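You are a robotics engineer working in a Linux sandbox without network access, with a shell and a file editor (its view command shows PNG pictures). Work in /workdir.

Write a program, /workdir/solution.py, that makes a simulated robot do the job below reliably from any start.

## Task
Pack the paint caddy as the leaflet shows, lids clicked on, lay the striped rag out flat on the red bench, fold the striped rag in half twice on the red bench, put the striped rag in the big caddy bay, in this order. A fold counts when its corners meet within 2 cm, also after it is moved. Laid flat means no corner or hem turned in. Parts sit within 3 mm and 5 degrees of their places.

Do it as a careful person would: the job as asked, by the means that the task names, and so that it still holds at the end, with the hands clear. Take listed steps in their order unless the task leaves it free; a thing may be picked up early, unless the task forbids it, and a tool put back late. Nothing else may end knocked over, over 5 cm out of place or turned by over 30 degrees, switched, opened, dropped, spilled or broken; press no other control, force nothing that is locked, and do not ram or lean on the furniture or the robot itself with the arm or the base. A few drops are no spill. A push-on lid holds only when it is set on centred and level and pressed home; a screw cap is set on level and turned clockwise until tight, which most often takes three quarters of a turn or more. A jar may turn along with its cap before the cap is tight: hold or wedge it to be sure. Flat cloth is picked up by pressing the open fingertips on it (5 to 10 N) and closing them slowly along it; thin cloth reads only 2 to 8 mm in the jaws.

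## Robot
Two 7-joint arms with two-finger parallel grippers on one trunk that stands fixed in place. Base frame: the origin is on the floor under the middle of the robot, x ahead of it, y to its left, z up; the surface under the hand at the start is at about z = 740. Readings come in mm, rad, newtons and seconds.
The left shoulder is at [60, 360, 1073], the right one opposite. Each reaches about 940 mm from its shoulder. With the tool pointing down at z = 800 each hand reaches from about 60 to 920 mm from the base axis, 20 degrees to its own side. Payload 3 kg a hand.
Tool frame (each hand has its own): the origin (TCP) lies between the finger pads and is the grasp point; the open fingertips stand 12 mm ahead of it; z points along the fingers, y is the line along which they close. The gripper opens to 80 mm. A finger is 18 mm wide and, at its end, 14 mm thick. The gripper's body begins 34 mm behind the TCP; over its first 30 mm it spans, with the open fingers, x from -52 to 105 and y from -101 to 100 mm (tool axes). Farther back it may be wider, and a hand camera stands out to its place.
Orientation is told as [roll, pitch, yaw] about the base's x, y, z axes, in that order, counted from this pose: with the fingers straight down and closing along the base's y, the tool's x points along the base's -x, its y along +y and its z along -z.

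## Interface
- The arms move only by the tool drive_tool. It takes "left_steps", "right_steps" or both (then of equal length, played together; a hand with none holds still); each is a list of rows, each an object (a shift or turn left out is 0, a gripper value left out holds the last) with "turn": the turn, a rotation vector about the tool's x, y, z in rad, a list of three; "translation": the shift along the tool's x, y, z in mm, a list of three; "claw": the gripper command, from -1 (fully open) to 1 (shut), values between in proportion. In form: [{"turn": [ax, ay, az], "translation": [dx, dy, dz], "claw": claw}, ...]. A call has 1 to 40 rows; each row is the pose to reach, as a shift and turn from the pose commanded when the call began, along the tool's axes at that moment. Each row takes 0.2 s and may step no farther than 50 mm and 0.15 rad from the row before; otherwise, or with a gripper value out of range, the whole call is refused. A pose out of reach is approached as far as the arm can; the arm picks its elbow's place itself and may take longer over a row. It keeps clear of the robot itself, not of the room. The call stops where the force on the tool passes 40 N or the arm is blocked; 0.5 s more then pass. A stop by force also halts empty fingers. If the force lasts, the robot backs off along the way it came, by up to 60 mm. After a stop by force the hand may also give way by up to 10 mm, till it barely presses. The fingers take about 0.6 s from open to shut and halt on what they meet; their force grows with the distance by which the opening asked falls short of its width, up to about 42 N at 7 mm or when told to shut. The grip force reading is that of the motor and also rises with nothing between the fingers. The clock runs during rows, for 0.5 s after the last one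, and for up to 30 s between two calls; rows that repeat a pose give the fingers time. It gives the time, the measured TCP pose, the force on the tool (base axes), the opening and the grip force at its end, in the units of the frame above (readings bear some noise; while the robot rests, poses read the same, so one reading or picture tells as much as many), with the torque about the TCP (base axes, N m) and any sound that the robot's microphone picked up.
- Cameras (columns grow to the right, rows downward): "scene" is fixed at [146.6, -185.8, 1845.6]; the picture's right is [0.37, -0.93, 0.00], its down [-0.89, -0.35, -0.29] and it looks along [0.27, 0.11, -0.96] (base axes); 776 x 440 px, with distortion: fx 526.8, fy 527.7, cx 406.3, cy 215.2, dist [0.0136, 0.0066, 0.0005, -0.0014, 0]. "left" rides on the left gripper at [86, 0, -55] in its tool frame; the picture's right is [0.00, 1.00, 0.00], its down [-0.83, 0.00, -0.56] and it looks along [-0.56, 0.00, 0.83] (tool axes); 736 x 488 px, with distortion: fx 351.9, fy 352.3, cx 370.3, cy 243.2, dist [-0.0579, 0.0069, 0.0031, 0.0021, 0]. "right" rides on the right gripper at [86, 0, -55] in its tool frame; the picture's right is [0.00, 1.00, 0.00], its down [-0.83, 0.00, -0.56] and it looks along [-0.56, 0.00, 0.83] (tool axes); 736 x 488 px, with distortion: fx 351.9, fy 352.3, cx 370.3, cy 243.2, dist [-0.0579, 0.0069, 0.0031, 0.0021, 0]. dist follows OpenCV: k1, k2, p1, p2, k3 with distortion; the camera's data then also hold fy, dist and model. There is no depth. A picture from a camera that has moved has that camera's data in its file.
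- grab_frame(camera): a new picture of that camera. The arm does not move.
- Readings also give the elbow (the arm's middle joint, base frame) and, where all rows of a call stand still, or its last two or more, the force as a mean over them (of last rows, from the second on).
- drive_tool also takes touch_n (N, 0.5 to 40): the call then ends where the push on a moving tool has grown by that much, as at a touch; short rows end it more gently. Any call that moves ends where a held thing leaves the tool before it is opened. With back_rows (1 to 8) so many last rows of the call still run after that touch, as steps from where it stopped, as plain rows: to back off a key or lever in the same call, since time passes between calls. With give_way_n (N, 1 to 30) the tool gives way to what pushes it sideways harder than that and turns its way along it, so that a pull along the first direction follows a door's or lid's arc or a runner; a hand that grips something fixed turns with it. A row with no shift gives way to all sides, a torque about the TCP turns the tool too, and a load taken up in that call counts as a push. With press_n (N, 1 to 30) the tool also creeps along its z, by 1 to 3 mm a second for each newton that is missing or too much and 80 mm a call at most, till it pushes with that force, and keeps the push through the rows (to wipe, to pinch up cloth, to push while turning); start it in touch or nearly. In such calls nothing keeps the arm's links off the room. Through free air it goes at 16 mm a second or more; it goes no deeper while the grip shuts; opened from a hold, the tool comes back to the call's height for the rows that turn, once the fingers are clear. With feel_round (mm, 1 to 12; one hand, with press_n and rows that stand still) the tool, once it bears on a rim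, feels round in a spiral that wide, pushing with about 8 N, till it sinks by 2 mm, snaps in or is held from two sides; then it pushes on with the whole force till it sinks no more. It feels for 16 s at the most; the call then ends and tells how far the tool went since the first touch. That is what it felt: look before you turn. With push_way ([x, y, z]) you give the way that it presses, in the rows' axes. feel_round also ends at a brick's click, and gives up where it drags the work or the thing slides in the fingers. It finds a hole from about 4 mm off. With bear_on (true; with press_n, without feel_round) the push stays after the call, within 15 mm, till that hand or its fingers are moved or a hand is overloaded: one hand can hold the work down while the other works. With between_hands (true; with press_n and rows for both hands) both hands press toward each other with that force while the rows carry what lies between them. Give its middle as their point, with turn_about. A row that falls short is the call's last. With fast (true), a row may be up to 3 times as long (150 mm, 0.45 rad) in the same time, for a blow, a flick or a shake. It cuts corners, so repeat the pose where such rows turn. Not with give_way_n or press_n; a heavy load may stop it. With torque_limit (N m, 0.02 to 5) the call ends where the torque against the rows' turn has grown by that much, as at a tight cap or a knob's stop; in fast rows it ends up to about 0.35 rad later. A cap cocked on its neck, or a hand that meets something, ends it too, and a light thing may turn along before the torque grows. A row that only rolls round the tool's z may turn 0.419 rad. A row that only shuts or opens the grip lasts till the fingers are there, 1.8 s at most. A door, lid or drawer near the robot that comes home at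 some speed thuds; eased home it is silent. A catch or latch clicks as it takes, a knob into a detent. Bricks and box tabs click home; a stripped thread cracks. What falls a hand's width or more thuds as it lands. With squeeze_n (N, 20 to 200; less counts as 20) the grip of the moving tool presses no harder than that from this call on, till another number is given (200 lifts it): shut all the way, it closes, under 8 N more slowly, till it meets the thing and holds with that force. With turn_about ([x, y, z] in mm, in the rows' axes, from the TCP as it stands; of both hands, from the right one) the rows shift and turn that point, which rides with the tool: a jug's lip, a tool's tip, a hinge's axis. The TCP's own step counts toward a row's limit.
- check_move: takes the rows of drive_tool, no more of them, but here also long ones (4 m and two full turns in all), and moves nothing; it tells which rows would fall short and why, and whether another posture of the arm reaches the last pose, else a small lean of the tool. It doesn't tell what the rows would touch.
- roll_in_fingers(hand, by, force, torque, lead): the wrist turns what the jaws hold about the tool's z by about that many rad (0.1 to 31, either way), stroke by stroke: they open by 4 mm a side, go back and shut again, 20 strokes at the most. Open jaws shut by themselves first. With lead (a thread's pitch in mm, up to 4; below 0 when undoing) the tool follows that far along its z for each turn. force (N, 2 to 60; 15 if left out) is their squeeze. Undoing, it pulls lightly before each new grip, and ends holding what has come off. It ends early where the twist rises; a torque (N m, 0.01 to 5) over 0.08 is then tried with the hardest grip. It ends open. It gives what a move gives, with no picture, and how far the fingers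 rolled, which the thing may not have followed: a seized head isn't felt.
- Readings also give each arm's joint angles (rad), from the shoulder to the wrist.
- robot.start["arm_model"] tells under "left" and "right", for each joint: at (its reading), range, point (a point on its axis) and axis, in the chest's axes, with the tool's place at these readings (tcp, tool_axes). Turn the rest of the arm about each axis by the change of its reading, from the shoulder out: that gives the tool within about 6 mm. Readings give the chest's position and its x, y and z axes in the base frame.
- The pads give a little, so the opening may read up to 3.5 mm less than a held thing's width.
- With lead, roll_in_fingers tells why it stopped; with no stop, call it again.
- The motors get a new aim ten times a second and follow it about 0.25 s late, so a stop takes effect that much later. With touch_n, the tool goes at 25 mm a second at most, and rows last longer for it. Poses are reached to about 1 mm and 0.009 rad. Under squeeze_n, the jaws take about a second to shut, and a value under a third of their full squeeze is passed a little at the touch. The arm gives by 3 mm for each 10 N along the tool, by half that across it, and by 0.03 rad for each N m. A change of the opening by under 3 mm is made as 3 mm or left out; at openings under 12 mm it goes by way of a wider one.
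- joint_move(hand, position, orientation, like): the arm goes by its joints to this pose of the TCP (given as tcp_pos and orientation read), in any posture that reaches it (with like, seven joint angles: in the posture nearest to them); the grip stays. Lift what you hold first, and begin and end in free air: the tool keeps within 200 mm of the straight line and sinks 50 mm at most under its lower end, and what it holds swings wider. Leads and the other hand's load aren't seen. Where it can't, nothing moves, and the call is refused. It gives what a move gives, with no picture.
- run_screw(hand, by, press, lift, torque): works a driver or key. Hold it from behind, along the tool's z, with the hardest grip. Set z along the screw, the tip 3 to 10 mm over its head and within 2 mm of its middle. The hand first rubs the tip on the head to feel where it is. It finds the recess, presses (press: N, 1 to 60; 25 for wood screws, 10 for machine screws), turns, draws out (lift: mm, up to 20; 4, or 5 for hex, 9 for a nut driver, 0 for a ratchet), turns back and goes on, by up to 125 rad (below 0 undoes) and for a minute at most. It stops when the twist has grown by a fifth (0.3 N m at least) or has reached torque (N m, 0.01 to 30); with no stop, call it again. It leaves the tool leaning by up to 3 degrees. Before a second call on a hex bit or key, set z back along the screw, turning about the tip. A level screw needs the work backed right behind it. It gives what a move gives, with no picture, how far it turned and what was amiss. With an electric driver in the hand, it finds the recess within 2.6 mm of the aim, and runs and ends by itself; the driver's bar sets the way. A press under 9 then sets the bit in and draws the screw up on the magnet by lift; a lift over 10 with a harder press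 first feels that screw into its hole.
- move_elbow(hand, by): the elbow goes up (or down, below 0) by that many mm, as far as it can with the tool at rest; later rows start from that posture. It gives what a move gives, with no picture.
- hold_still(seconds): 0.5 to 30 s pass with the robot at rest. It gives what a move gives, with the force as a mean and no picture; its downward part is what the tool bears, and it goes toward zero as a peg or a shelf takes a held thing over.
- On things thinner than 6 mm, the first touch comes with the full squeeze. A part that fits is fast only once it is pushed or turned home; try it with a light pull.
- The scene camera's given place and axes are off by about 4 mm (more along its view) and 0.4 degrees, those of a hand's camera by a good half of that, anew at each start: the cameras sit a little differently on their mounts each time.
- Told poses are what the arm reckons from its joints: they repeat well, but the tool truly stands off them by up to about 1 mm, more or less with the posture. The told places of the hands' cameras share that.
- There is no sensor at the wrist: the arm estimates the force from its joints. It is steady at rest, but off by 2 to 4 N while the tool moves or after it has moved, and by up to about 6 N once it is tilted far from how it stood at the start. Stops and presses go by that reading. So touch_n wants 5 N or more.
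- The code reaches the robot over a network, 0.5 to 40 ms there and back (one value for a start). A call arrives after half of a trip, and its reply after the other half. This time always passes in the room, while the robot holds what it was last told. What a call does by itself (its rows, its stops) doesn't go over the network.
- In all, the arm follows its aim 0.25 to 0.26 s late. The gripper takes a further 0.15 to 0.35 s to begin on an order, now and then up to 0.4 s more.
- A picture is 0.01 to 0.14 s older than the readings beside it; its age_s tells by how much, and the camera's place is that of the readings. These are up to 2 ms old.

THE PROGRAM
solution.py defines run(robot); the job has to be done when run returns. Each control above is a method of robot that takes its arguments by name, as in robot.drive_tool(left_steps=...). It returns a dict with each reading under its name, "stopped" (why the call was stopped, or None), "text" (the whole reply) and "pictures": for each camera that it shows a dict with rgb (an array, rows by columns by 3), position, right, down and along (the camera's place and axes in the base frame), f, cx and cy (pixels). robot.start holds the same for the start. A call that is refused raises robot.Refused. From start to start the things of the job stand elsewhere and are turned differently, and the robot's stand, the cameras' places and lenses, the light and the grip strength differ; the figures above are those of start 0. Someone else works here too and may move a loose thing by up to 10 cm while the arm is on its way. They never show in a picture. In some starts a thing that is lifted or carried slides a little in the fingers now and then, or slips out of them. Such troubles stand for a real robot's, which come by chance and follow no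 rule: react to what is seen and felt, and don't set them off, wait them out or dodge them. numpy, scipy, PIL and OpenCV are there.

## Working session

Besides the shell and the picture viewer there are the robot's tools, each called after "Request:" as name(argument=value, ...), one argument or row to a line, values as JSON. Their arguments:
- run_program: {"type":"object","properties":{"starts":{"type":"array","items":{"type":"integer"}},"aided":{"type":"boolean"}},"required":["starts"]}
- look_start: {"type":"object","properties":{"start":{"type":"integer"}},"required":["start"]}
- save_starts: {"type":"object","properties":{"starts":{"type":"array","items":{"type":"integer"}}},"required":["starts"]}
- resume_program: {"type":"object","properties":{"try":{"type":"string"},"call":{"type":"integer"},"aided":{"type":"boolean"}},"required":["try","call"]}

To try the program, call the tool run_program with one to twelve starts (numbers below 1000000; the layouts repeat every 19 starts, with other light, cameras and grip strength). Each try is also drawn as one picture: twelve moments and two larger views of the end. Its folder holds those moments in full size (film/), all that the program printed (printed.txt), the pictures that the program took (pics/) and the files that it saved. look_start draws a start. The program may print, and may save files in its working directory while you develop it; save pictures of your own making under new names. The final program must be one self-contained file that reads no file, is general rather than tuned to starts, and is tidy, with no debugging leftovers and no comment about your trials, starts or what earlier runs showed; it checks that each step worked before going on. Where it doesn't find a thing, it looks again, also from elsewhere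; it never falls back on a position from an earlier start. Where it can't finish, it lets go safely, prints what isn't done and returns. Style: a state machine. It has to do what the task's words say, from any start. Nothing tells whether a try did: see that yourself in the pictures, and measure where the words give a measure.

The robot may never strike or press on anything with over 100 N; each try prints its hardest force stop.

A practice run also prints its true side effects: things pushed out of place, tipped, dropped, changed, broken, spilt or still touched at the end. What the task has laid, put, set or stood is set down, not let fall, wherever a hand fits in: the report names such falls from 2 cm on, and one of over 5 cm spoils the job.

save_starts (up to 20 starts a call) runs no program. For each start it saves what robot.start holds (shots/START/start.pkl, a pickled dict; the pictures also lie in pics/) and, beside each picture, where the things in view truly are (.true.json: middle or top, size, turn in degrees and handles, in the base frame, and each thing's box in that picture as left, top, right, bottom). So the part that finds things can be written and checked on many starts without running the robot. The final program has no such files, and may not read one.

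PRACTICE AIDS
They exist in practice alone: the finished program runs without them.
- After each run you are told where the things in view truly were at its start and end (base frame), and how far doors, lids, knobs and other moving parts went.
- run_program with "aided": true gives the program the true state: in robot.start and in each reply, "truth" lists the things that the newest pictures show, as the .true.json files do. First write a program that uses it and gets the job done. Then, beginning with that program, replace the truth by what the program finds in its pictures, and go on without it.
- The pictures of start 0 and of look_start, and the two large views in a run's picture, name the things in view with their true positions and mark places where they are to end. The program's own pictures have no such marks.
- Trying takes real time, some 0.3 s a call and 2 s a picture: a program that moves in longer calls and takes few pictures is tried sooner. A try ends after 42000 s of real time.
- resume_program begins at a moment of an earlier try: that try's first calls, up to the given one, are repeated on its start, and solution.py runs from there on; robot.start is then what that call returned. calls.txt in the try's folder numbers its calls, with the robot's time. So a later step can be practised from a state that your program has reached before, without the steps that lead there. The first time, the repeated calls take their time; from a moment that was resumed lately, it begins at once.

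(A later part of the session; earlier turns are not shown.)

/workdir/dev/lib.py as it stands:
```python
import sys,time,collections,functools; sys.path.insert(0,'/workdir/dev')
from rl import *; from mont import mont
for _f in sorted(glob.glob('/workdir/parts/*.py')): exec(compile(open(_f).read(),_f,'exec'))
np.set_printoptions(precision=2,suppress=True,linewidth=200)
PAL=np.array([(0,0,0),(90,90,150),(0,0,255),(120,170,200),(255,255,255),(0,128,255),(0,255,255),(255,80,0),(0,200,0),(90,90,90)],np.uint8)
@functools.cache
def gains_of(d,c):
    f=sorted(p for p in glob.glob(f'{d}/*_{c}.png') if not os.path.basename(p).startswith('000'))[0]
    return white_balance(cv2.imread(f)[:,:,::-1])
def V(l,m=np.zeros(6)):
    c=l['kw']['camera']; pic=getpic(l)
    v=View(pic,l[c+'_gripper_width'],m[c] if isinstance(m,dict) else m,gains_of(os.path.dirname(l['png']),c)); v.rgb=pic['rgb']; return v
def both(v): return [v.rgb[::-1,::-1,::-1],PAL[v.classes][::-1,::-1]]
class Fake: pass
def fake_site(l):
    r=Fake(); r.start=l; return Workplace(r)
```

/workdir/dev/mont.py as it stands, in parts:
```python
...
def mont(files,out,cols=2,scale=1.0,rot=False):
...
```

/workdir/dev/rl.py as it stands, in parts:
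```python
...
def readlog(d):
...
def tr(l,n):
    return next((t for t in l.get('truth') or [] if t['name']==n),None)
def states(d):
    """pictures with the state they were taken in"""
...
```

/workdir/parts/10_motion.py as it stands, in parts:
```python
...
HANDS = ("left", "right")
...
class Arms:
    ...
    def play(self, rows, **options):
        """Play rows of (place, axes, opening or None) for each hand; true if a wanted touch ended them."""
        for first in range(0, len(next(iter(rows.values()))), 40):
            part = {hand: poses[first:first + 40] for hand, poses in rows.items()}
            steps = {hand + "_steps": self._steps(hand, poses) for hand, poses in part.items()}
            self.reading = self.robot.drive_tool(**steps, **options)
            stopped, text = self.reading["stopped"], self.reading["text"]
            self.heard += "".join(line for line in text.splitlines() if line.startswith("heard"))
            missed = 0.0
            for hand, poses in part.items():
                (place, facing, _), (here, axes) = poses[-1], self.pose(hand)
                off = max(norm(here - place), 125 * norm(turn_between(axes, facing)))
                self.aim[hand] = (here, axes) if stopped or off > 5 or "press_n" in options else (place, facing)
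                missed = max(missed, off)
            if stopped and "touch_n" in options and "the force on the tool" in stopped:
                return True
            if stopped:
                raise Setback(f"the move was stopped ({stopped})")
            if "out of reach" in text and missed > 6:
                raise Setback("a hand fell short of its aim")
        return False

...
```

```bash
cd /workdir; cat parts/30_cell.py
```

```text
# ---------------------------------------------------------------- the workplace

class State(enum.Enum):
    SURVEY = enum.auto()
    CHOOSE = enum.auto()
    SEARCH = enum.auto()
    PICK = enum.auto()
    SET_DOWN = enum.auto()
    SEAT_POT = enum.auto()
    FIT_LID = enum.auto()
    LAY_BRUSH = enum.auto()
    TRIM_BRUSH = enum.auto()
    CHECK_CADDY = enum.auto()
    READ_RAG = enum.auto()
    HANG_RAG = enum.auto()
    SPAN_RAG = enum.auto()
    SPREAD_RAG = enum.auto()
    FOLD_ONCE = enum.auto()
    FOLD_TWICE = enum.auto()
    STOW_RAG = enum.auto()
    CHECK_BAY = enum.auto()
    RECOVER = enum.auto()
    GIVE_UP = enum.auto()
    DONE = enum.auto()


BENCH_HALF = np.array([350.0, 625.0])
BARE = (BENCH, RED)
NOT_BARE = votes(set(range(HIDDEN)) - set(BARE))
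BENCH_PATTERN = [(border(*(BENCH_HALF + gap), 30), votes(BARE) if gap < 0 else NOT_BARE, 1.0) for gap in (-14, -4, 4, 14)]
# The leaflet's frame: the origin is the middle of its lower edge, and it leans back along x.
PAPER = votes((WHITE, WOOD))
LEAFLET_PATTERN = [(patch(4, 16, -204, 204, 2, 24), PAPER, 3.0), (patch(60, 180, -200, 200, 3, 10), PAPER, 2.0),
                   (patch(-14, -5, -204, 204, 2, 24), votes(BARE), 3.0),
                   (patch(4, 60, -218, 218, 5, 2), votes(BARE), 1.5)]
LEAFLET_SLOPE, LEAFLET_TOP = 1.9, BENCH_Z + 265
LEAFLET_POINTS = np.array([(x, y, min(BENCH_Z + 10 + LEAFLET_SLOPE * x, LEAFLET_TOP))
                           for x, y in patch(0, 195, -210, 210, 14, 22)])
CADDY_POINTS = np.array([at(xy, CADDY_TOP) for xy in np.vstack(
    [border(139, 164, 36), patch(-139, 139, -112, -26, 28, 7)])])
OVERVIEWS = [{"left": ((590, 150, 1190), (0, 0.75, 0)), "right": ((600, -380, 1190), (0, 0.8, 0))},
             {"left": ((570, 360, 1180), (0, 0.4, 0)), "right": ((510, -220, 1180), (0, 0.4, 0))},
             {"left": ((680, 450, 1130), (-0.3, 0.55, 0)), "right": ((460, -80, 1150), (0.3, 0.6, 0))}]
PARKING = {"left": (np.array([400.0, 680.0, 1000.0]), attitude(0.5)),
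           "right": (np.array([560.0, -400.0, 1070.0]), attitude(0.0, 0.35, 0.45))}


class Workplace:
    """The robot, and what it has found out about the bench and the things on it."""

    def __init__(self, robot):
        self.robot = robot
        self.arms = Arms(robot)
        self.mounts, self.gains = {}, {}
        self.bench = self.caddy = self.leaflet = None
        self.things = {}
        self.packed = set()
        self.busy = []
        self.grid = Grid((620, 0), 760, 4.0)
        self.bare = np.zeros(self.grid.xy.shape[:2], bool)
        self.clutter = np.zeros((0, 3))

    def look(self, hand):
        picture = self.robot.grab_frame(camera=hand)["pictures"][hand]
        if hand not in self.gains:
            self.gains[hand] = white_balance(picture["rgb"])
        return View(picture, self.arms.width(hand), self.mounts.get(hand, np.zeros(6)), self.gains[hand])

    def look_at(self, hand, target, distance, axes):
        """Point the hand's camera at a place from this distance and take a picture."""
        place = target - axes @ (CAMERA_PLACE + distance * CAMERA_AXES[2])
        outward = unit(at(place - SHOULDER[hand], 0))
        for _ in range(60):
            span = stretch(hand, place, axes)
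            if WRIST_NEAR + 15 < span < WRIST_FAR - 10 and clearance(place, axes, JAW, self.obstacles()) > 25:
                break
            place = place + (8 * outward if span <= WRIST_NEAR + 15 else 3 * UP - 8 * outward)
        self.go(hand, place, axes, opening=JAW)
        return self.look(hand)

    def overview(self, number):
        """A picture from each hand, high above the bench."""
        poses = OVERVIEWS[number % len(OVERVIEWS)]
        self.arms.travel({hand: self.way(hand, np.array(place, float), attitude(*turn))
                          for hand, (place, turn) in poses.items()}, opening=JAW)
        return [self.look(hand) for hand in HANDS]

    def goal(self, name):
        """A pot, a lid or the brush where the leaflet shows it."""
        kind, paint = name
        spot, z = {"pot": (HOLES.get(paint), CADDY_FLOOR + 31), "lid": (HOLES.get(paint), CADDY_FLOOR + 60),
                   "brush": (SLOT_MIDDLE, SLOT_FLOOR + BRUSH_THICK / 2)}[kind]
        return Thing(kind, paint, at(placed(self.caddy, spot), z), turned(UP * self.caddy[2]))

    def ground(self, xy):
        """Height of what a thing at this place stands on."""
        local = within(self.caddy, xy[:2])
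        if (abs(local) > CADDY_HALF).any():
            return BENCH_Z
        return CADDY_FLOOR if (abs(local - BAY_MIDDLE) < BAY_HALF).all() else CADDY_TOP

    def on_bench(self, points, margin):
        return (abs(within(self.bench, points)[..., :2]) < BENCH_HALF - margin).all(axis=-1)

    def beside_caddy(self, points):
        """Distance of points from the caddy's sides."""
        return np.linalg.norm(np.maximum(abs(within(self.caddy, points)[..., :2]) - CADDY_HALF, 0), axis=-1)

    def beside_leaflet(self, points):
        local = within(self.leaflet, points)[..., :2] - (100, 0)
        return np.linalg.norm(np.maximum(abs(local) - (100, 210), 0), axis=-1)

    def room(self, points):
        """Distance of points from the bench's edges, the caddy and the leaflet."""
        inside = (BENCH_HALF - abs(within(self.bench, points)[..., :2])).min(axis=-1)
        return np.min([inside, self.beside_caddy(points), self.beside_leaflet(points)], axis=0)

    def above_furniture(self, points):
        """How well points in space keep clear of the caddy and the leaflet."""
        height = points[..., 2]
        before = (height - BENCH_Z - 10) / LEAFLET_SLOPE - within(self.leaflet, points)[..., 0]
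        leaflet = np.max([self.beside_leaflet(points), before, height - LEAFLET_TOP], axis=0) - 11
        return np.minimum(leaflet, np.maximum(self.beside_caddy(points), 2 * (height - CADDY_TOP)))

    def obstacles(self, without=None):
        parts = [self.clutter, np.array([[0.0, 0.0, 0.0]])]
        parts += [thing.outline() for name, thing in self.things.items() if name != without]
        parts += [self.goal(name).outline() for name in self.packed if name != without]
        parts += [placed(pose, points) for pose, points in ((self.caddy, CADDY_POINTS), (self.leaflet, LEAFLET_POINTS))
                  if pose is not None]
        return np.vstack(parts)

    def way(self, hand, place, axes, load=None):
        """The lowest route on which the hand and its load pass over everything."""
        points = self.obstacles(load.name if load else None)
        start = self.arms.aim[hand][0]
        floor = BENCH_Z + 60 if norm((place - start)[:2]) > 15 else BENCH_Z
        for height in np.arange(max(min(start[2], place[2]), floor), BENCH_Z + 330, 10).tolist() + [BENCH_Z + 330]:
            route = self.arms.route(hand, place, axes, height)
            poses = [(p + share * (q - p), a @ turned(share * turn_between(a, b)))
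                     for (p, a), (q, b) in zip(route, route[1:-1]) for share in (0.0, 0.25, 0.5, 0.75, 1.0)]
            if all(self._passes(*pose, points, load) for pose in poses):
                break
        return route

    @staticmethod
    def _passes(place, axes, points, load):
        points = points[(abs(points - place)[:, :2] < 230).all(axis=1) & (points[:, 2] > place[2] - 130)]
        if load is not None:
            shape = load.carried(place, axes).outline()
            low, high = shape.min(axis=0) - (20, 20, 16), shape.max(axis=0) + (20, 20, 1e3)
            if low[2] < BENCH_Z + 10 or ((points > low) & (points < high)).all(axis=1).any():
                return False
        return not len(points) or min(clearance(place, axes, gap, points) for gap in (0, JAW)) > 24

    def go(self, hand, place, axes, load=None, opening=None):
        """Take a hand to a pose while the other one, unless it holds the rag, gets out of its way."""
        routes = {hand: self.way(hand, place, axes, load)}
        other = OTHER[hand]
        if other not in self.busy and norm(self.arms.aim[other][0] - PARKING[other][0]) > 20:
            routes[other] = self.way(other, *PARKING[other])
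        self.arms.travel(routes, opening={hand: opening})

    def find_furniture(self, views):
        """Find the bench, the caddy and the leaflet, and blank out the last two; true if all are known."""
        if self.bench is None:
            bench, score = match_pattern(views, BENCH_PATTERN, BENCH_Z, (650, 0), 300,
                                         np.radians(np.arange(-16, 16.1, 1)), 4.0)
            if score < 0.2:
                return False
            self.bench = bench
        caddy, score = max((find_pattern([view], CADDY_PATTERN, CADDY_TOP, self.bench, 520) for view in views[1::2]),
                           key=lambda found: found[1])
        if score < 0.45:
            return False
        self.caddy = caddy
        for view in views:
            self.hide_caddy(view)
        leaflet, score = match_pattern(views, LEAFLET_PATTERN, BENCH_Z, self.bench, 520,
                                       self.bench[2] + np.radians(np.arange(-40, 40.1, 2)), 4.0)
        if score > 0.3 and self.on_bench(placed(leaflet, (100, 0)), 60):
            self.leaflet = leaflet
        for view in views if self.leaflet is not None else ():
            self.hide_leaflet(view)
        return self.leaflet is not None

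    def hide_caddy(self, view):
        view.hide(placed(self.caddy, [at(xy, z) for xy in border(*CADDY_HALF, 6) for z in (BENCH_Z, CADDY_TOP)]))

    def hide_leaflet(self, view):
        view.hide(placed(self.leaflet, np.vstack([LEAFLET_POINTS, np.minimum(LEAFLET_POINTS, BENCH_Z)])))

    def find_caddy_from_above(self):
        """Look down into the big bay and note where the caddy is; gives the picture."""
        for distance in (330, 430):
            view = self.look_at("right", at(placed(self.caddy, BAY_MIDDLE + (50, 0)), CADDY_FLOOR), distance,
                                attitude(self.caddy[2], 0.5))
            pose, score = find_pattern([view], CADDY_PATTERN, CADDY_TOP, self.caddy, 130)
            if score > 0.3:
                self.caddy = fit_edges(view, pose, CADDY_EDGES)[0]
                return view
        raise Setback("the caddy is not to be seen")

    def calibrate_camera(self, hand):
        """Find how the hand's camera sits on its mount by looking at the caddy from several sides."""
        target = at(placed(self.caddy, (-20, -50 if hand == "right" else 20)), CADDY_TOP)
        outward = bearing(target - SHOULDER[hand])
        stands = {"right": ((0.8, 0.35, 330), (0.0, 0.0, 240), (-0.8, 0.35, 300)),
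                  "left": ((0.6, 0.0, 400), (0.0, -0.2, 330), (-0.6, 0.0, 400))}[hand]
        views = [self.look_at(hand, target, distance, attitude(outward + yaw, pitch)) for yaw, pitch, distance in stands]
        mount, caddy, agreement = calibrate(views, self.caddy)
        if agreement < 0.55 or norm(mount[:3]) > 14:
            raise Setback(f"the {hand} camera's pictures of the caddy disagree")
        self.mounts[hand] = mount
        if hand == "right":
            self.caddy = caddy

    def confirm_caddy(self, view, load=None):
        """Refine the caddy's pose in a close picture; false if it is not where it was."""
        blockers = [self.goal(name) for name in self.packed] + ([load] if load else [])
        pose, support, agreement = fit_edges(view, self.caddy, CADDY_EDGES, [b for b in blockers if b.kind in SIZES])
        needed = (0, 21) if load and load.kind == "brush" else (8, 30)
        if (support < needed).any() or agreement < 0.55 or norm((pose - self.caddy)[:2]) > 6:
            return False
        if support[0] > 15:
            self.caddy = pose
        return True

    def map_bench(self, views):
        """Note where the bench is bare, and take whatever else lies on it for a heap of cloth."""
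        cells = self.grid.level(BENCH_Z)
        seen = np.array([view.classes_at(cells) for view in views])
        usable = self.on_bench(cells, 8) & (self.beside_caddy(cells) > 6) & (self.beside_leaflet(cells) > 6)
        self.bare = np.isin(seen, BARE).any(axis=0)
        for thing in self.things.values():
            index = np.round((thing.outline()[:, 1::-1] - self.grid.origin[::-1]) / self.grid.cell).astype(np.int32)
            under = cv2.fillConvexPoly(np.zeros(self.bare.shape, np.uint8), cv2.convexHull(index), 1)
            self.bare |= ndimage.binary_dilation(under, iterations=2)
        heap = ndimage.binary_opening(usable & ~self.bare & (seen != HIDDEN).any(axis=0), iterations=4)
        blobs, count = ndimage.label(heap)
        pale = ndimage.sum_labels((seen == WHITE).any(axis=0), blobs, np.arange(count + 1)) * self.grid.cell ** 2
        heap &= pale[blobs] > 4000
        depth = ndimage.distance_transform_edt(heap) * self.grid.cell
        self.clutter = np.dstack([self.grid.xy, BENCH_Z + np.minimum(8 + 1.6 * depth, 65)])[::2, ::2][heap[::2, ::2]]
        self.bare = usable & ~heap & (seen != HIDDEN).any(axis=0)

    def retreat(self):
        """Lift both hands clear, and bring an arm whose elbow has swung out back to an easy posture."""
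        arms = self.arms
        for hand in sorted(HANDS, key=lambda h: -arms.place(h)[2]):
            place, axes = arms.aim[hand]
            try:
                if place[2] < BENCH_Z + 170:
                    arms.move(hand, at(place, BENCH_Z + 170))
                cramped = abs(arms.reading[hand + "_joint angles"][2]) > 1.0
            except Setback:
                cramped = arms.place(hand)[2] > BENCH_Z + 120
            if cramped:
                arms.unwind(hand, *PARKING[hand])
```

```bash
cd /workdir; cat dev/rl.py dev/mont.py dev/tail.py; for s in 38 39 40 41 43 45 46 51 56; do echo "--- $s"; grep -n -B4 "SETBACK.*not in the" runs/023_start$s/printed.txt | grep -v "pic " | sed -E "s/ r=[0-9.]+//; s/, /,/g" | cut -c1-190; done
```

```text
import pickle,glob,os,sys,json,cv2,numpy as np
def readlog(d):
    L=[]
    with open(d+'/log.pkl','rb') as f:
        while True:
            try: L.append(pickle.load(f))
            except EOFError: break
    prev={}; known={}
    for l in L[::-1]: known.update({t['name']:t for t in l.get('truth') or []})
    for l in L:
        l['fresh']=[t['name'] for t in l.get('truth') or []]
        known.update({t['name']:t for t in l.get('truth') or []}); l['truth']=list(known.values())
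    for l in L:
        if 'left_tcp_pos' in l: prev={k:v for k,v in l.items() if k.startswith(('left_','right_','time'))}
        else: l.update(prev)
    pics=sorted([p for p in glob.glob(d+'/pics/*.png') if not os.path.basename(p).startswith('000')],key=lambda p:int(os.path.basename(p).split('_')[0]))
    G=[l for l in L if l['call']=='grab_frame']
    for l,p in zip(G,pics[len(pics)-len(G):] if len(pics)>=len(G) else pics): l['png']=p
    return L
def getpic(l):
    c=l['kw']['camera']; d=dict(l['cams'][c]); d['rgb']=np.ascontiguousarray(cv2.imread(l['png'])[:,:,::-1]); return d
def tagged(d):
    tags=[l[4:].strip() for l in open(d+'/printed.txt') if l.startswith('PIC')]
    return list(zip(tags,[l for l in readlog(d) if l['call']=='grab_frame']))
def tr(l,n):
    return next((t for t in l.get('truth') or [] if t['name']==n),None)
def states(d):
    """pictures with the state they were taken in"""
    import re
    st={}; cur=''
    for line in open(d+'/printed.txt'):
        if line.startswith('=='): cur=line[3:].strip()
        m=re.match(r'\s+#(\d+) ',line)
        if m: st[int(m.group(1))]=cur
    return [(st.get(l['n'],''),l) for l in readlog(d) if l['call']=='grab_frame']
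import sys,cv2,numpy as np,os
def mont(files,out,cols=2,scale=1.0,rot=False):
    ims=[]
    for f in files:
        im=cv2.imread(f) if isinstance(f,str) else f
        if rot: im=im[::-1,::-1].copy()
        im=cv2.resize(im,None,fx=scale,fy=scale,interpolation=cv2.INTER_AREA if scale<1 else cv2.INTER_CUBIC)
        if isinstance(f,str): cv2.putText(im,'/'.join(f.split('/')[1:2]+f.split('/')[-1:])[:-4],(4,14),0,0.45,(0,255,255),1)
        ims.append(im)
    h=max(i.shape[0] for i in ims);w=max(i.shape[1] for i in ims)
    ims=[cv2.copyMakeBorder(i,0,h-i.shape[0],0,w-i.shape[1],0) for i in ims]
    while len(ims)%cols: ims.append(ims[0]*0)
    cv2.imwrite(out,np.vstack([np.hstack(ims[k:k+cols]) for k in range(0,len(ims),cols)]))
if __name__=='__main__':
    a=sys.argv[1:]
    mont(a[4:],a[0],int(a[1]),float(a[2]),a[3]=='r')

_run = run
def run(robot):
    spy = Spy(robot)
    try: _run(spy)
    except Exception:
        import traceback; print('CRASH', ' | '.join(l.strip()[:110] for l in traceback.format_exc().splitlines() if l.strip(' ~^'))[-700:])
    print('real', round(_tm.time() - spy.t0)); print(' ' * 3000)
--- 38
380-  #316 t=500.2 R2 [519.0,155.5,759.0] o[0.006,0.004,0.009] F[-1.1,-0.4,4.6] w44.1 {'touch_n': 10} 
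381-  #317 t=501.3 R3 [519.2,156.0,758.3] o[0.009,0.002,0.011] F[-1.5,-1.6,7.6] w43.7 {'press_n': 7.5} 
382-  #318 t=503.7 R9 [519.4,175.0,758.5] o[-0.01,0.002,0.009] F[-0.7,-1.4,7.8] w0.4 {'press_n': 7.5} 
384:SETBACK STOW_RAG: the rag is not in the right hand
--- 39
361-  #302 t=445.7 R2 [520.9,183.9,758.3] o[-0.005,0.002,-0.004] F[-0.7,0.1,1.6] w44.0 {'touch_n': 10} 
362-  #303 t=446.8 R3 [521.5,184.6,756.2] o[0.0,0.0,-0.003] F[-1.5,-0.7,4.6] w43.8 {'press_n': 7.5} 
363-  #304 t=449.1 R9 [522.4,203.5,755.9] o[-0.002,-0.006,-0.002] F[-0.1,-1.8,6.1] w0.7 {'press_n': 7.5} 
365:SETBACK STOW_RAG: the rag is not in the right hand
--
379-  #315 t=468.3 L2 [425.2,306.4,759.9] o[-0.002,0.005,0.817] F[-1.3,0.9,2.7] w40.0 {'touch_n': 10} 
380-  #316 t=469.4 L3 [425.2,306.6,756.7] o[-0.002,0.005,0.817] F[-0.5,0.7,2.0] w40.0 {'press_n': 7.5} 
381-  #317 t=472.2 L8 [425.9,306.7,754.5] o[-0.002,-0.005,0.819] F[-1.0,0.3,6.9] w0.0 {'press_n': 7.5} 
383:SETBACK HANG_RAG: the rag is not in the left hand
--
396-  #327 t=486.1 L2 [596.6,293.6,756.9] o[-0.002,0.0,-0.69] F[-2.0,-0.2,5.6] w28.2 {'touch_n': 10} 
397-  #328 t=487.2 L3 [597.0,293.6,756.7] o[-0.002,0.0,-0.69] F[-2.3,0.0,5.6] w28.2 {'press_n': 7.5} 
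398-  #329 t=489.6 L7 [598.1,293.4,756.3] o[0.006,0.0,-0.688] F[-1.2,1.6,9.1] w0.0 {'press_n': 7.5} 
400:SETBACK HANG_RAG: the rag is not in the left hand
--- 40
360-  #298 t=419.9 L2 [384.6,106.9,755.6] o[0.0,-0.003,2.626] F[-1.0,-0.6,-0.1] w27.7 {'touch_n': 10} ['stops so far: 1,the hardest at 40 N']
361-  #299 t=421.0 L3 [385.6,106.2,754.7] o[0.002,-0.002,2.628] F[0.4,0.6,1.5] w27.7 {'press_n': 7.5} ['stops so far: 1,the hardest at 40 N']
362-  #300 t=423.9 L7 [385.7,106.3,754.5] o[0.0,0.003,2.63] F[-0.6,1.6,9.4] w0.0 {'press_n': 7.5} ['stops so far: 1,the hardest at 40 N']
364:SETBACK HANG_RAG: the rag is not in the left hand
--- 41
325-  #270 t=368.3 L2 [577.3,69.3,759.0] o[0.0,0.002,-2.637] F[0.0,-0.7,-1.0] w39.5 {'touch_n': 10} 
326-  #271 t=369.4 L3 [577.9,68.8,753.2] o[0.0,0.003,-2.637] F[-1.5,1.6,8.0] w39.5 {'press_n': 7.5} 
327-  #272 t=373.9 L8 [578.4,68.0,753.3] o[0.002,-0.004,-2.637] F[-0.5,1.2,7.3] w0.0 {'press_n': 7.5} 
329:SETBACK HANG_RAG: the rag is not in the left hand
--
342-  #282 t=390.6 L2 [533.4,433.2,756.9] o[0.005,-0.002,0.909] F[0.5,2.9,2.6] w27.8 {'touch_n': 10} 
343-  #283 t=391.7 L3 [533.8,433.2,756.4] o[0.007,-0.005,0.909] F[0.7,1.5,7.5] w27.8 {'press_n': 7.5} 
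344-  #284 t=395.0 L7 [533.9,433.5,756.7] o[-0.004,-0.002,0.913] F[-0.6,1.6,6.8] w0.0 {'press_n': 7.5} 
346:SETBACK HANG_RAG: the rag is not in the left hand
--- 43
261-  #217 t=288.8 L2 [816.2,126.1,757.0] o[-0.007,-0.152,-0.995] F[3.1,-0.9,1.6] w39.9 {'touch_n': 10} 
262-  #218 t=289.9 L3 [816.7,125.7,755.2] o[-0.009,-0.152,-0.997] F[2.2,-0.4,5.4] w40.2 {'press_n': 7.5} 
263-  #219 t=292.6 L8 [817.1,124.4,755.5] o[0.007,-0.148,-0.998] F[-0.5,-1.2,8.4] w0.0 {'press_n': 7.5} 
265:SETBACK HANG_RAG: the rag is not in the left hand
--
278-  #229 t=309.7 L2 [826.6,136.3,758.8] o[-0.002,-0.146,-0.152] F[1.2,1.1,1.3] w39.9 {'touch_n': 10} 
279-  #230 t=310.8 L3 [827.5,136.0,755.4] o[-0.005,-0.149,-0.154] F[1.0,0.4,4.2] w39.9 {'press_n': 7.5} 
280-  #231 t=314.1 L8 [829.5,134.5,755.6] o[0.0,-0.154,-0.149] F[1.8,-2.8,8.0] w0.0 {'press_n': 7.5} 
282:SETBACK HANG_RAG: the rag is not in the left hand
--
295-  #241 t=330.4 L2 [810.7,135.1,758.8] o[-0.003,-0.149,-0.691] F[3.4,-1.0,0.4] w27.6 {'touch_n': 10} 
296-  #242 t=331.5 L3 [812.3,135.2,756.0] o[-0.005,-0.148,-0.691] F[1.6,0.0,6.5] w27.6 {'press_n': 7.5} 
297-  #243 t=334.2 L7 [812.2,133.9,756.3] o[0.002,-0.155,-0.695] F[0.3,-3.1,8.4] w0.0 {'press_n': 7.5} 
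299:SETBACK HANG_RAG: the rag is not in the left hand
--- 45
414-  #344 t=511.7 L3 [698.0,202.1,758.0] o[0.002,-0.248,3.007] F[0.7,-1.4,1.9] w39.7 R3 [511.1,227.3,755.4] o[0.002,-0.256,-0.136] F[0.3,-0.3,-0.7] w40.0 {'press_n': 7.5} 
415-  #345 t=515.6 L8 [697.9,201.5,755.1] o[0.0,-0.248,3.009] F[1.2,-1.4,7.2] w0.0 R8 [513.7,227.5,755.2] o[0.004,-0.248,-0.136] F[1.0,-1.3,8.0] w2.0 {'press_n': 7.5} 
418:SETBACK FOLD_ONCE: the rag is not in the left hand
--- 46
325-  #272 t=349.3 L2 [867.8,227.1,761.1] o[-0.001,-0.302,-0.258] F[2.0,2.4,0.0] w40.0 {'touch_n': 10} 
326-  #273 t=350.4 L3 [871.1,225.9,756.0] o[-0.007,-0.305,-0.258] F[-0.1,1.4,5.5] w40.0 {'press_n': 7.5} 
327-  #274 t=353.1 L8 [871.3,225.3,756.4] o[0.009,-0.304,-0.262] F[0.6,-1.0,7.4] w0.4 {'press_n': 7.5} 
329:SETBACK HANG_RAG: the rag is not in the left hand
--
343-  #285 t=372.6 L2 [871.3,250.0,760.5] o[-0.004,-0.298,-0.059] F[0.8,0.5,0.6] w39.6 {'touch_n': 10} 
344-  #286 t=373.7 L3 [874.2,250.1,756.1] o[-0.007,-0.3,-0.059] F[-0.1,1.1,5.0] w39.4 {'press_n': 7.5} 
345-  #287 t=376.6 L8 [875.1,249.2,756.1] o[0.0,-0.299,-0.068] F[-1.3,-0.1,6.4] w0.0 {'press_n': 7.5} 
347:SETBACK HANG_RAG: the rag is not in the left hand
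--- 51
311-  #257 t=352.4 L2 [526.8,235.5,758.6] o[0.0,-0.001,-2.955] F[-0.2,-2.8,0.6] w28.1 {'touch_n': 10} 
312-  #258 t=353.5 L3 [527.3,235.2,753.9] o[0.002,-0.001,-2.955] F[-2.1,-0.7,8.2] w27.9 {'press_n': 7.5} 
313-  #259 t=357.0 L7 [527.6,235.2,753.8] o[0.002,0.0,-2.953] F[-1.7,-0.3,9.0] w0.0 {'press_n': 7.5} 
315:SETBACK HANG_RAG: the rag is not in the left hand
--- 56
285-LANE [468.0,496.0,1.57]
286-  #241 t=306.1 L20 [469.2,-54.8,1250.1] o[0.007,0.0,-0.003] F[2.4,1.4,0.0] w0.7  
288:SETBACK HANG_RAG: the rag is not in the left hand
--
305-LANE [468.0,496.0,1.57]
306-  #255 t=336.0 L20 [470.9,-56.7,1251.4] o[0.009,0.0,0.002] F[2.6,0.3,-0.4] w0.0  
308:SETBACK HANG_RAG: the rag is not in the left hand
--
356-  #296 t=427.4 L2 [455.2,123.1,759.5] o[-0.004,0.002,2.529] F[1.9,-0.8,0.9] w39.9 {'touch_n': 10} 
357-  #297 t=428.5 L3 [455.3,123.0,755.8] o[-0.004,0.002,2.529] F[-0.2,0.7,2.0] w39.9 {'press_n': 7.5} 
358-  #298 t=431.4 L8 [455.6,123.4,754.7] o[0.002,0.003,2.522] F[3.1,-1.1,5.8] w0.0 {'press_n': 7.5} 
360:SETBACK HANG_RAG: the rag is not in the left hand
```

```bash
cd /workdir; cat > dev/t_hold.py <<'E'
from lib import *
ims=[];rows=[]
for d in sorted(glob.glob('/workdir/runs/023_*')):
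    L=readlog(d)
    for i,l in enumerate(L):
        if l['call']=='drive_tool' and l['kw'].get('press_n')==7.5 and len(next(v for k,v in l['kw'].items() if k.endswith('steps')))>3:
            for h in HANDS:
                if h+'_steps' in l['kw']:
                    g=next(x for x in L[i+1:i+4] if x['call']=='grab_frame' and x['kw']['camera']==h)
                    nxt=[x for x in L[i+1:] if x['call']=='drive_tool'][:2]
                    print(d[-2:],l['n'],h[0],'w',l[h+'_gripper_width'],'F',l[h+'_finger_force'],'z',l[h+'_tcp_pos'][2],'dt',round(l['time']-L[i-1]['time'],1),'next',[x[h+'_gripper_width'] for x in nxt])
                    if l[h+'_gripper_width']<=0.7:
                        im=cv2.imread(g['png'])[130:430,220:520][::-1,::-1].copy(); cv2.putText(im,f"{d[-2:]} {l['n']} w{l[h+'_gripper_width']}",(4,16),0,0.55,(0,255,0),2); ims.append(im)
mont(ims,'/workdir/view/m.png',5,1.0)
E
cd dev; python3 t_hold.py | column -c 200
```

```text
bash: column: command not found
```

View /workdir/view/m.png

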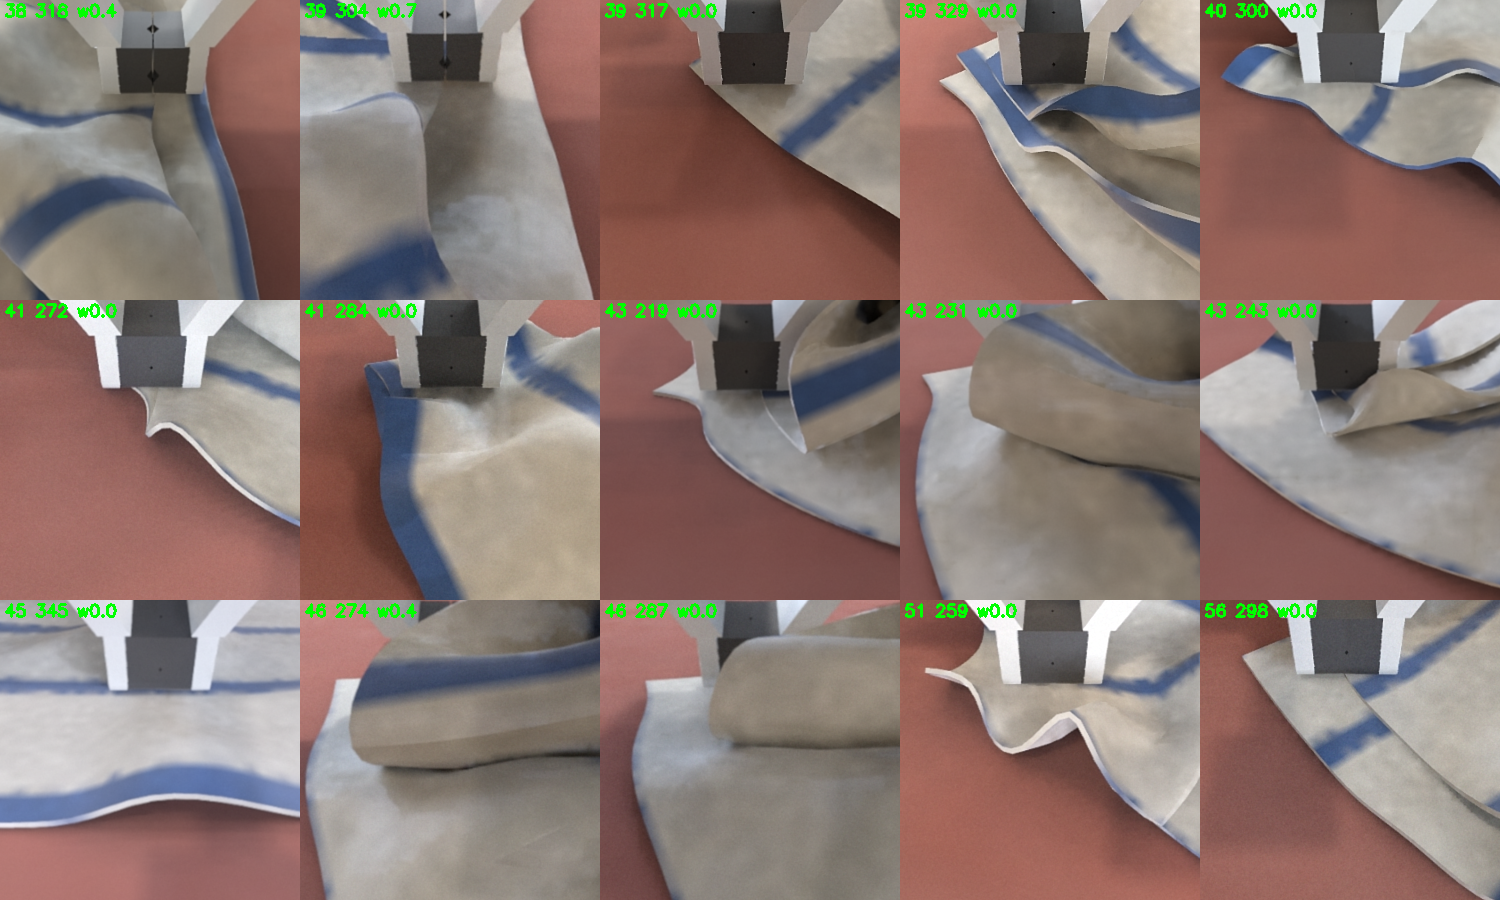

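```bash
cd /workdir/dev; python3 t_hold.py | paste - - | sed 's/, /,/g'
```

```text
38 199 l w 3.5 F 38.9 z 756.3 dt 4.4 next [3.1,3.1]	38 214 l w 3.5 F 5.8 z 754.1 dt 7.4 next [2.0,2.0]
38 226 r w 2.7 F 7.4 z 754.2 dt 7.8 next [2.7,2.7]	38 243 l w 2.7 F 9.3 z 753.2 dt 8.1 next [2.7,2.7]
38 263 l w 2.3 F 38.9 z 753.3 dt 8.6 next [2.3,2.3]	38 263 r w 2.0 F 39.2 z 753.9 dt 8.6 next [2.0,2.0]
38 284 l w 2.0 F 38.7 z 754.7 dt 4.6 next [2.0,2.0]	38 284 r w 2.0 F 38.7 z 755.9 dt 4.6 next [2.0,2.0]
38 301 l w 2.7 F 7.0 z 754.2 dt 7.6 next [2.3,2.3]	38 318 r w 0.4 F 1.1 z 758.5 dt 2.4 next [80.0,80.0]
38 330 l w 2.3 F 13.4 z 754.9 dt 7.1 next [2.3,2.3]	38 345 l w 3.1 F 39.5 z 755.8 dt 3.1 next [2.7,2.7]
38 360 l w 3.1 F 5.3 z 755.2 dt 7.4 next [2.0,2.0]	38 375 l w 2.7 F 9.5 z 755.7 dt 7.2 next [2.3,2.3]
39 220 l w 4.2 F 8.7 z 754.1 dt 7.3 next [4.0,4.0]	39 232 r w 3.1 F 5.0 z 752.7 dt 7.4 next [3.1,3.1]
39 249 l w 3.7 F 3.2 z 753.3 dt 7.9 next [1.5,1.5]	39 270 l w 2.6 F 3.3 z 756.3 dt 8.1 next [2.4,2.4]
39 270 r w 3.5 F 3.5 z 754.1 dt 8.1 next [2.2,2.2]	39 287 l w 4.0 F 6.8 z 755.1 dt 8.1 next [3.7,3.7]
39 304 r w 0.7 F 0.0 z 755.9 dt 2.3 next [79.9,79.9]	39 317 l w 0.0 F 21.4 z 754.5 dt 2.8 next [80.1,80.1]
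39 329 l w 0.0 F 21.4 z 756.3 dt 2.4 next []	40 226 l w 2.0 F 24.8 z 754.8 dt 5.3 next [1.8,1.8]
40 238 r w 3.7 F 24.7 z 756.1 dt 7.9 next [2.0,2.0]	40 263 l w 2.4 F 6.0 z 753.5 dt 7.8 next [2.0,2.0]
40 275 r w 3.5 F 3.4 z 754.4 dt 7.1 next [1.8,1.8]	40 300 l w 0.0 F 19.6 z 754.5 dt 2.9 next []
41 257 l w 2.6 F 16.8 z 755.7 dt 8.5 next [2.5,2.5]	41 272 l w 0.0 F 32.0 z 753.3 dt 4.5 next [80.0,80.0]
41 284 l w 0.0 F 31.7 z 756.7 dt 3.3 next [80.0,80.0]	41 296 l w 4.5 F 11.7 z 755.6 dt 7.1 next [4.2,4.2]
41 308 r w 2.8 F 6.2 z 753.6 dt 7.7 next [2.8,2.8]	41 325 l w 2.6 F 11.4 z 753.5 dt 7.9 next [2.4,2.4]
41 347 l w 6.7 F 35.2 z 753.1 dt 4.6 next [2.8,2.8]	41 347 r w 2.5 F 40.7 z 753.6 dt 4.6 next [2.4,2.4]
41 369 l w 2.6 F 18.7 z 753.2 dt 9.5 next [2.6,2.6]	41 369 r w 2.3 F 41.1 z 753.6 dt 9.5 next [2.3,2.3]
41 390 l w 2.3 F 9.0 z 755.1 dt 8.3 next [2.3,2.3]	41 390 r w 2.3 F 17.5 z 754.9 dt 8.3 next [2.2,2.2]
41 407 l w 10.9 F 38.6 z 753.9 dt 4.1 next [10.8,10.7]	43 219 l w 0.0 F 20.2 z 755.5 dt 2.7 next [80.1,80.1]
43 231 l w 0.0 F 20.5 z 755.6 dt 3.3 next [79.5,79.5]	43 243 l w 0.0 F 20.3 z 756.3 dt 2.7 next []
45 237 l w 2.9 F 5.7 z 754.7 dt 7.7 next [0.9,0.9]	45 256 l w 4.6 F 9.2 z 756.7 dt 7.1 next [4.1,4.1]
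45 268 r w 2.9 F 5.8 z 753.7 dt 7.3 next [2.6,2.6]	45 293 l w 1.7 F 29.4 z 755.0 dt 2.7 next [1.7,1.7]
45 305 r w 3.2 F 6.0 z 754.2 dt 7.5 next [3.2,2.9]	45 322 l w 3.8 F 7.2 z 754.1 dt 7.1 next [1.7,1.7]
45 345 l w 0.0 F 22.2 z 755.1 dt 3.9 next []	45 345 r w 2.0 F 29.0 z 755.2 dt 3.9 next []
46 274 l w 0.4 F 0.8 z 756.4 dt 2.7 next [79.6,79.6]	46 287 l w 0.0 F 19.0 z 756.1 dt 2.9 next [80.0,80.0]
46 299 l w 4.4 F 23.4 z 756.8 dt 2.7 next [4.0,4.0]	46 314 l w 2.2 F 24.5 z 754.4 dt 4.9 next [2.4,2.4]
46 326 r w 2.6 F 23.6 z 754.3 dt 2.9 next [2.6,2.6]	46 343 l w 4.8 F 4.3 z 753.7 dt 8.1 next [2.4,2.4]
46 364 l w 2.0 F 24.1 z 755.1 dt 2.3 next [2.0,2.0]	46 364 r w 2.0 F 24.5 z 755.9 dt 2.3 next [2.0,2.0]
46 381 l w 10.0 F 22.7 z 754.0 dt 4.1 next [2.8,2.8]	50 242 l w 3.1 F 3.3 z 756.8 dt 7.5 next [3.0,3.0]
50 257 l w 3.8 F 3.2 z 755.1 dt 7.9 next [2.5,2.5]	50 269 r w 3.8 F 5.6 z 754.5 dt 10.8 next [3.0,3.0]
50 296 l w 4.2 F 3.4 z 755.5 dt 7.0 next [2.0,2.0]	50 308 r w 4.3 F 6.5 z 754.6 dt 7.4 next [3.6,3.6]
50 333 l w 6.8 F 13.2 z 757.6 dt 7.3 next [1.7,1.7]	50 345 r w 3.4 F 4.8 z 753.9 dt 7.7 next [2.0,2.0]
51 230 l w 0.9 F 3.1 z 754.4 dt 7.9 next [0.4,79.8]	51 244 l w 4.6 F 11.4 z 755.8 dt 7.4 next [4.0,4.0]
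51 259 l w 0.0 F 32.6 z 753.8 dt 3.5 next [79.8,79.8]	51 271 l w 9.9 F 37.1 z 753.8 dt 2.5 next [3.2,3.2]
51 283 r w 2.7 F 17.8 z 754.1 dt 8.0 next [2.7,2.7]	51 300 l w 1.5 F 42.1 z 754.8 dt 4.1 next [1.5,1.5]
55 366 l w 5.2 F 4.9 z 755.2 dt 7.7 next [4.8,4.8]	55 381 l w 8.2 F 22.8 z 756.6 dt 3.5 next [2.3,2.3]
55 393 r w 4.2 F 8.2 z 755.2 dt 7.5 next [4.0,4.0]	55 418 l w 2.3 F 3.9 z 755.7 dt 7.3 next [2.2,2.2]
55 430 r w 4.6 F 27.7 z 753.8 dt 3.2 next [4.4,4.4]	55 447 l w 4.2 F 28.5 z 755.0 dt 3.1 next [4.1,4.1]
55 467 l w 4.1 F 4.8 z 755.4 dt 7.4 next [2.3,2.3]	55 479 r w 3.2 F 5.1 z 754.0 dt 7.6 next [2.9,2.9]
55 496 l w 3.4 F 7.6 z 754.0 dt 7.4 next [3.1,3.1]	55 516 l w 2.8 F 7.1 z 754.1 dt 7.8 next [2.6,2.6]
55 516 r w 4.8 F 5.3 z 754.0 dt 7.8 next [2.4,2.4]	55 536 l w 4.0 F 4.5 z 753.8 dt 7.5 next [2.2,2.2]
55 536 r w 4.2 F 4.7 z 753.8 dt 7.5 next [2.4,2.4]	55 556 l w 2.8 F 5.2 z 754.0 dt 7.6 next [2.8,2.8]
55 568 r w 2.4 F 28.2 z 754.1 dt 2.5 next [2.4,2.4]	55 585 l w 1.9 F 27.8 z 753.9 dt 3.3 next [1.9,1.9]
55 605 l w 2.4 F 3.3 z 754.1 dt 7.6 next [2.3,2.3]	55 605 r w 2.9 F 27.8 z 753.9 dt 7.6 next [2.8,2.8]
55 626 l w 2.2 F 27.8 z 755.5 dt 7.1 next [2.2,2.2]	55 626 r w 2.5 F 4.3 z 755.0 dt 7.1 next [2.4,2.5]
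55 643 l w 3.4 F 28.0 z 754.2 dt 4.3 next [3.1,3.1]	55 660 r w 7.0 F 15.3 z 759.2 dt 2.3 next [6.7,6.7]
56 239 l w 1.0 F 1.1 z 755.3 dt 7.5 next [0.7,79.8]	56 253 l w 1.8 F 0.5 z 755.7 dt 7.3 next [0.0,79.4]
56 268 l w 1.8 F 28.6 z 755.5 dt 2.7 next [1.8,1.8]	56 283 l w 4.5 F 6.9 z 755.7 dt 7.5 next [3.1,3.1]
56 298 l w 0.0 F 22.1 z 754.7 dt 2.9 next []	
```

```bash
cd /workdir/dev; grep -n -A22 "def pinch" rx.py | head -70
```

```text
20:def pinch(site, spots, opening=40, steps=5, force=7, z=758):
21-    arms = site.arms
22-    arms.travel({h: arms.route(h, at(xy, z + 25), ax, 860) for h, (xy, ax) in spots.items()}, opening=opening)
23-    arms.travel({h: [(at(xy, z), ax)] for h, (xy, ax) in spots.items()}, speed=80)
24-    arms.jaws(list(spots), [opening] * 3, press_n=force)
25-    gaps = list(np.linspace(opening, 13, steps)[1:]) + [0] * 4
26-    arms.play({h: [(arms.aim[h][0] + arms.aim[h][1][:, 0] * 0.3 * ((k + 1) % 2), arms.aim[h][1], g) for k, g in enumerate(gaps)] for h in spots}, press_n=force)
27-def to(site, speed=240, **poses):
28-    site.arms.travel({h: [(np.array(p, float), site.arms.aim[h][1]) if len(p) == 3 else (np.array(p[0], float), p[1]) for p in ps] for h, ps in poses.items()}, speed=speed)
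29-def top_view(site, hand='left', xy=(560, 170), tag='', distance=400):
30-    site.look_at(hand, at(xy, 740), distance, attitude(0, 0.35))
31-    t = site.robot.truth['striped rag']; c = np.array(t['own_corners'], float)
32-    print('RAG', tag, c.astype(int).tolist(), np.array(t['corners']).astype(int).tolist(), t['top_z'], t['lies_open'])
33-    return c
34-def arc(a, b, height, n=10):
35-    a, b = np.array(a, float), np.array(b, float)
36-    return [a + (b - a) * s + UP * height * math.sin(math.pi * s) for s in np.arange(1, n + 1) / n]
37-def taut(site, most=60, back=6):
38-    arms = site.arms
39-    way = unit(at(arms.aim['left'][0] - arms.aim['right'][0], 0))
40-    felt = arms.travel({h: [(arms.aim[h][0] + SIDE[h] * way * most / 2, arms.aim[h][1])] for h in HANDS}, speed=12, touch_n=5)
41-    print('TAUT', felt, norm(arms.place('left') - arms.place('right')))
42-    return norm(arms.place('left') - arms.place('right')) - back
```

```bash
cd /workdir/dev; cat > t_f2.py <<'E'
from lib import *
ims=[]
for s in (38,39,41,46,55):
    S=states(f'/workdir/runs/023_start{s}')
    P=[l for st,l in S if st.startswith('FOLD_TWICE')]
    F=[l for st,l in S if st.startswith('FOLD_ONCE')]
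    for l in [F[-1]]+[P[0],P[1],P[3],P[4]]:
        im=cv2.imread(l['png'])[::-1,::-1].copy(); cv2.putText(im,f"{s} {l['n']} w{l['left_gripper_width']}",(4,30),0,1,(0,255,0),2); ims.append(im)
    for l in (F[-1],P[4]): print(s,l['n'],np.array(tr(l,'striped rag')['own_corners']).astype(int).tolist())
mont(ims,'/workdir/view/m.png',5,0.52)
E
python3 t_f2.py; grep -n squeeze ../parts/*.py
```

```text
38 296 [[627, 309, 750], [618, 77, 743], [620, 25, 750], [622, 316, 741]]
38 311 [[628, 292, 750], [562, 217, 743], [606, 291, 747], [622, 298, 741]]
39 282 [[621, 42, 745], [622, 335, 741], [626, 344, 748], [630, 60, 741]]
39 297 [[582, 263, 786], [623, 325, 741], [627, 332, 746], [627, 324, 755]]
41 402 [[618, 4, 751], [633, 295, 741], [636, 295, 742], [621, 16, 744]]
41 417 [[617, -10, 751], [633, 279, 741], [636, 279, 742], [558, 217, 744]]
46 376 [[678, 351, 754], [674, 61, 743], [672, 57, 743], [671, 349, 748]]
46 391 [[677, 335, 756], [603, 237, 745], [659, 47, 752], [671, 333, 749]]
55 638 [[658, 330, 742], [648, 61, 760], [652, 47, 753], [657, 332, 741]]
55 653 [[662, 313, 743], [645, 310, 747], [646, 303, 760], [660, 316, 741]]
```

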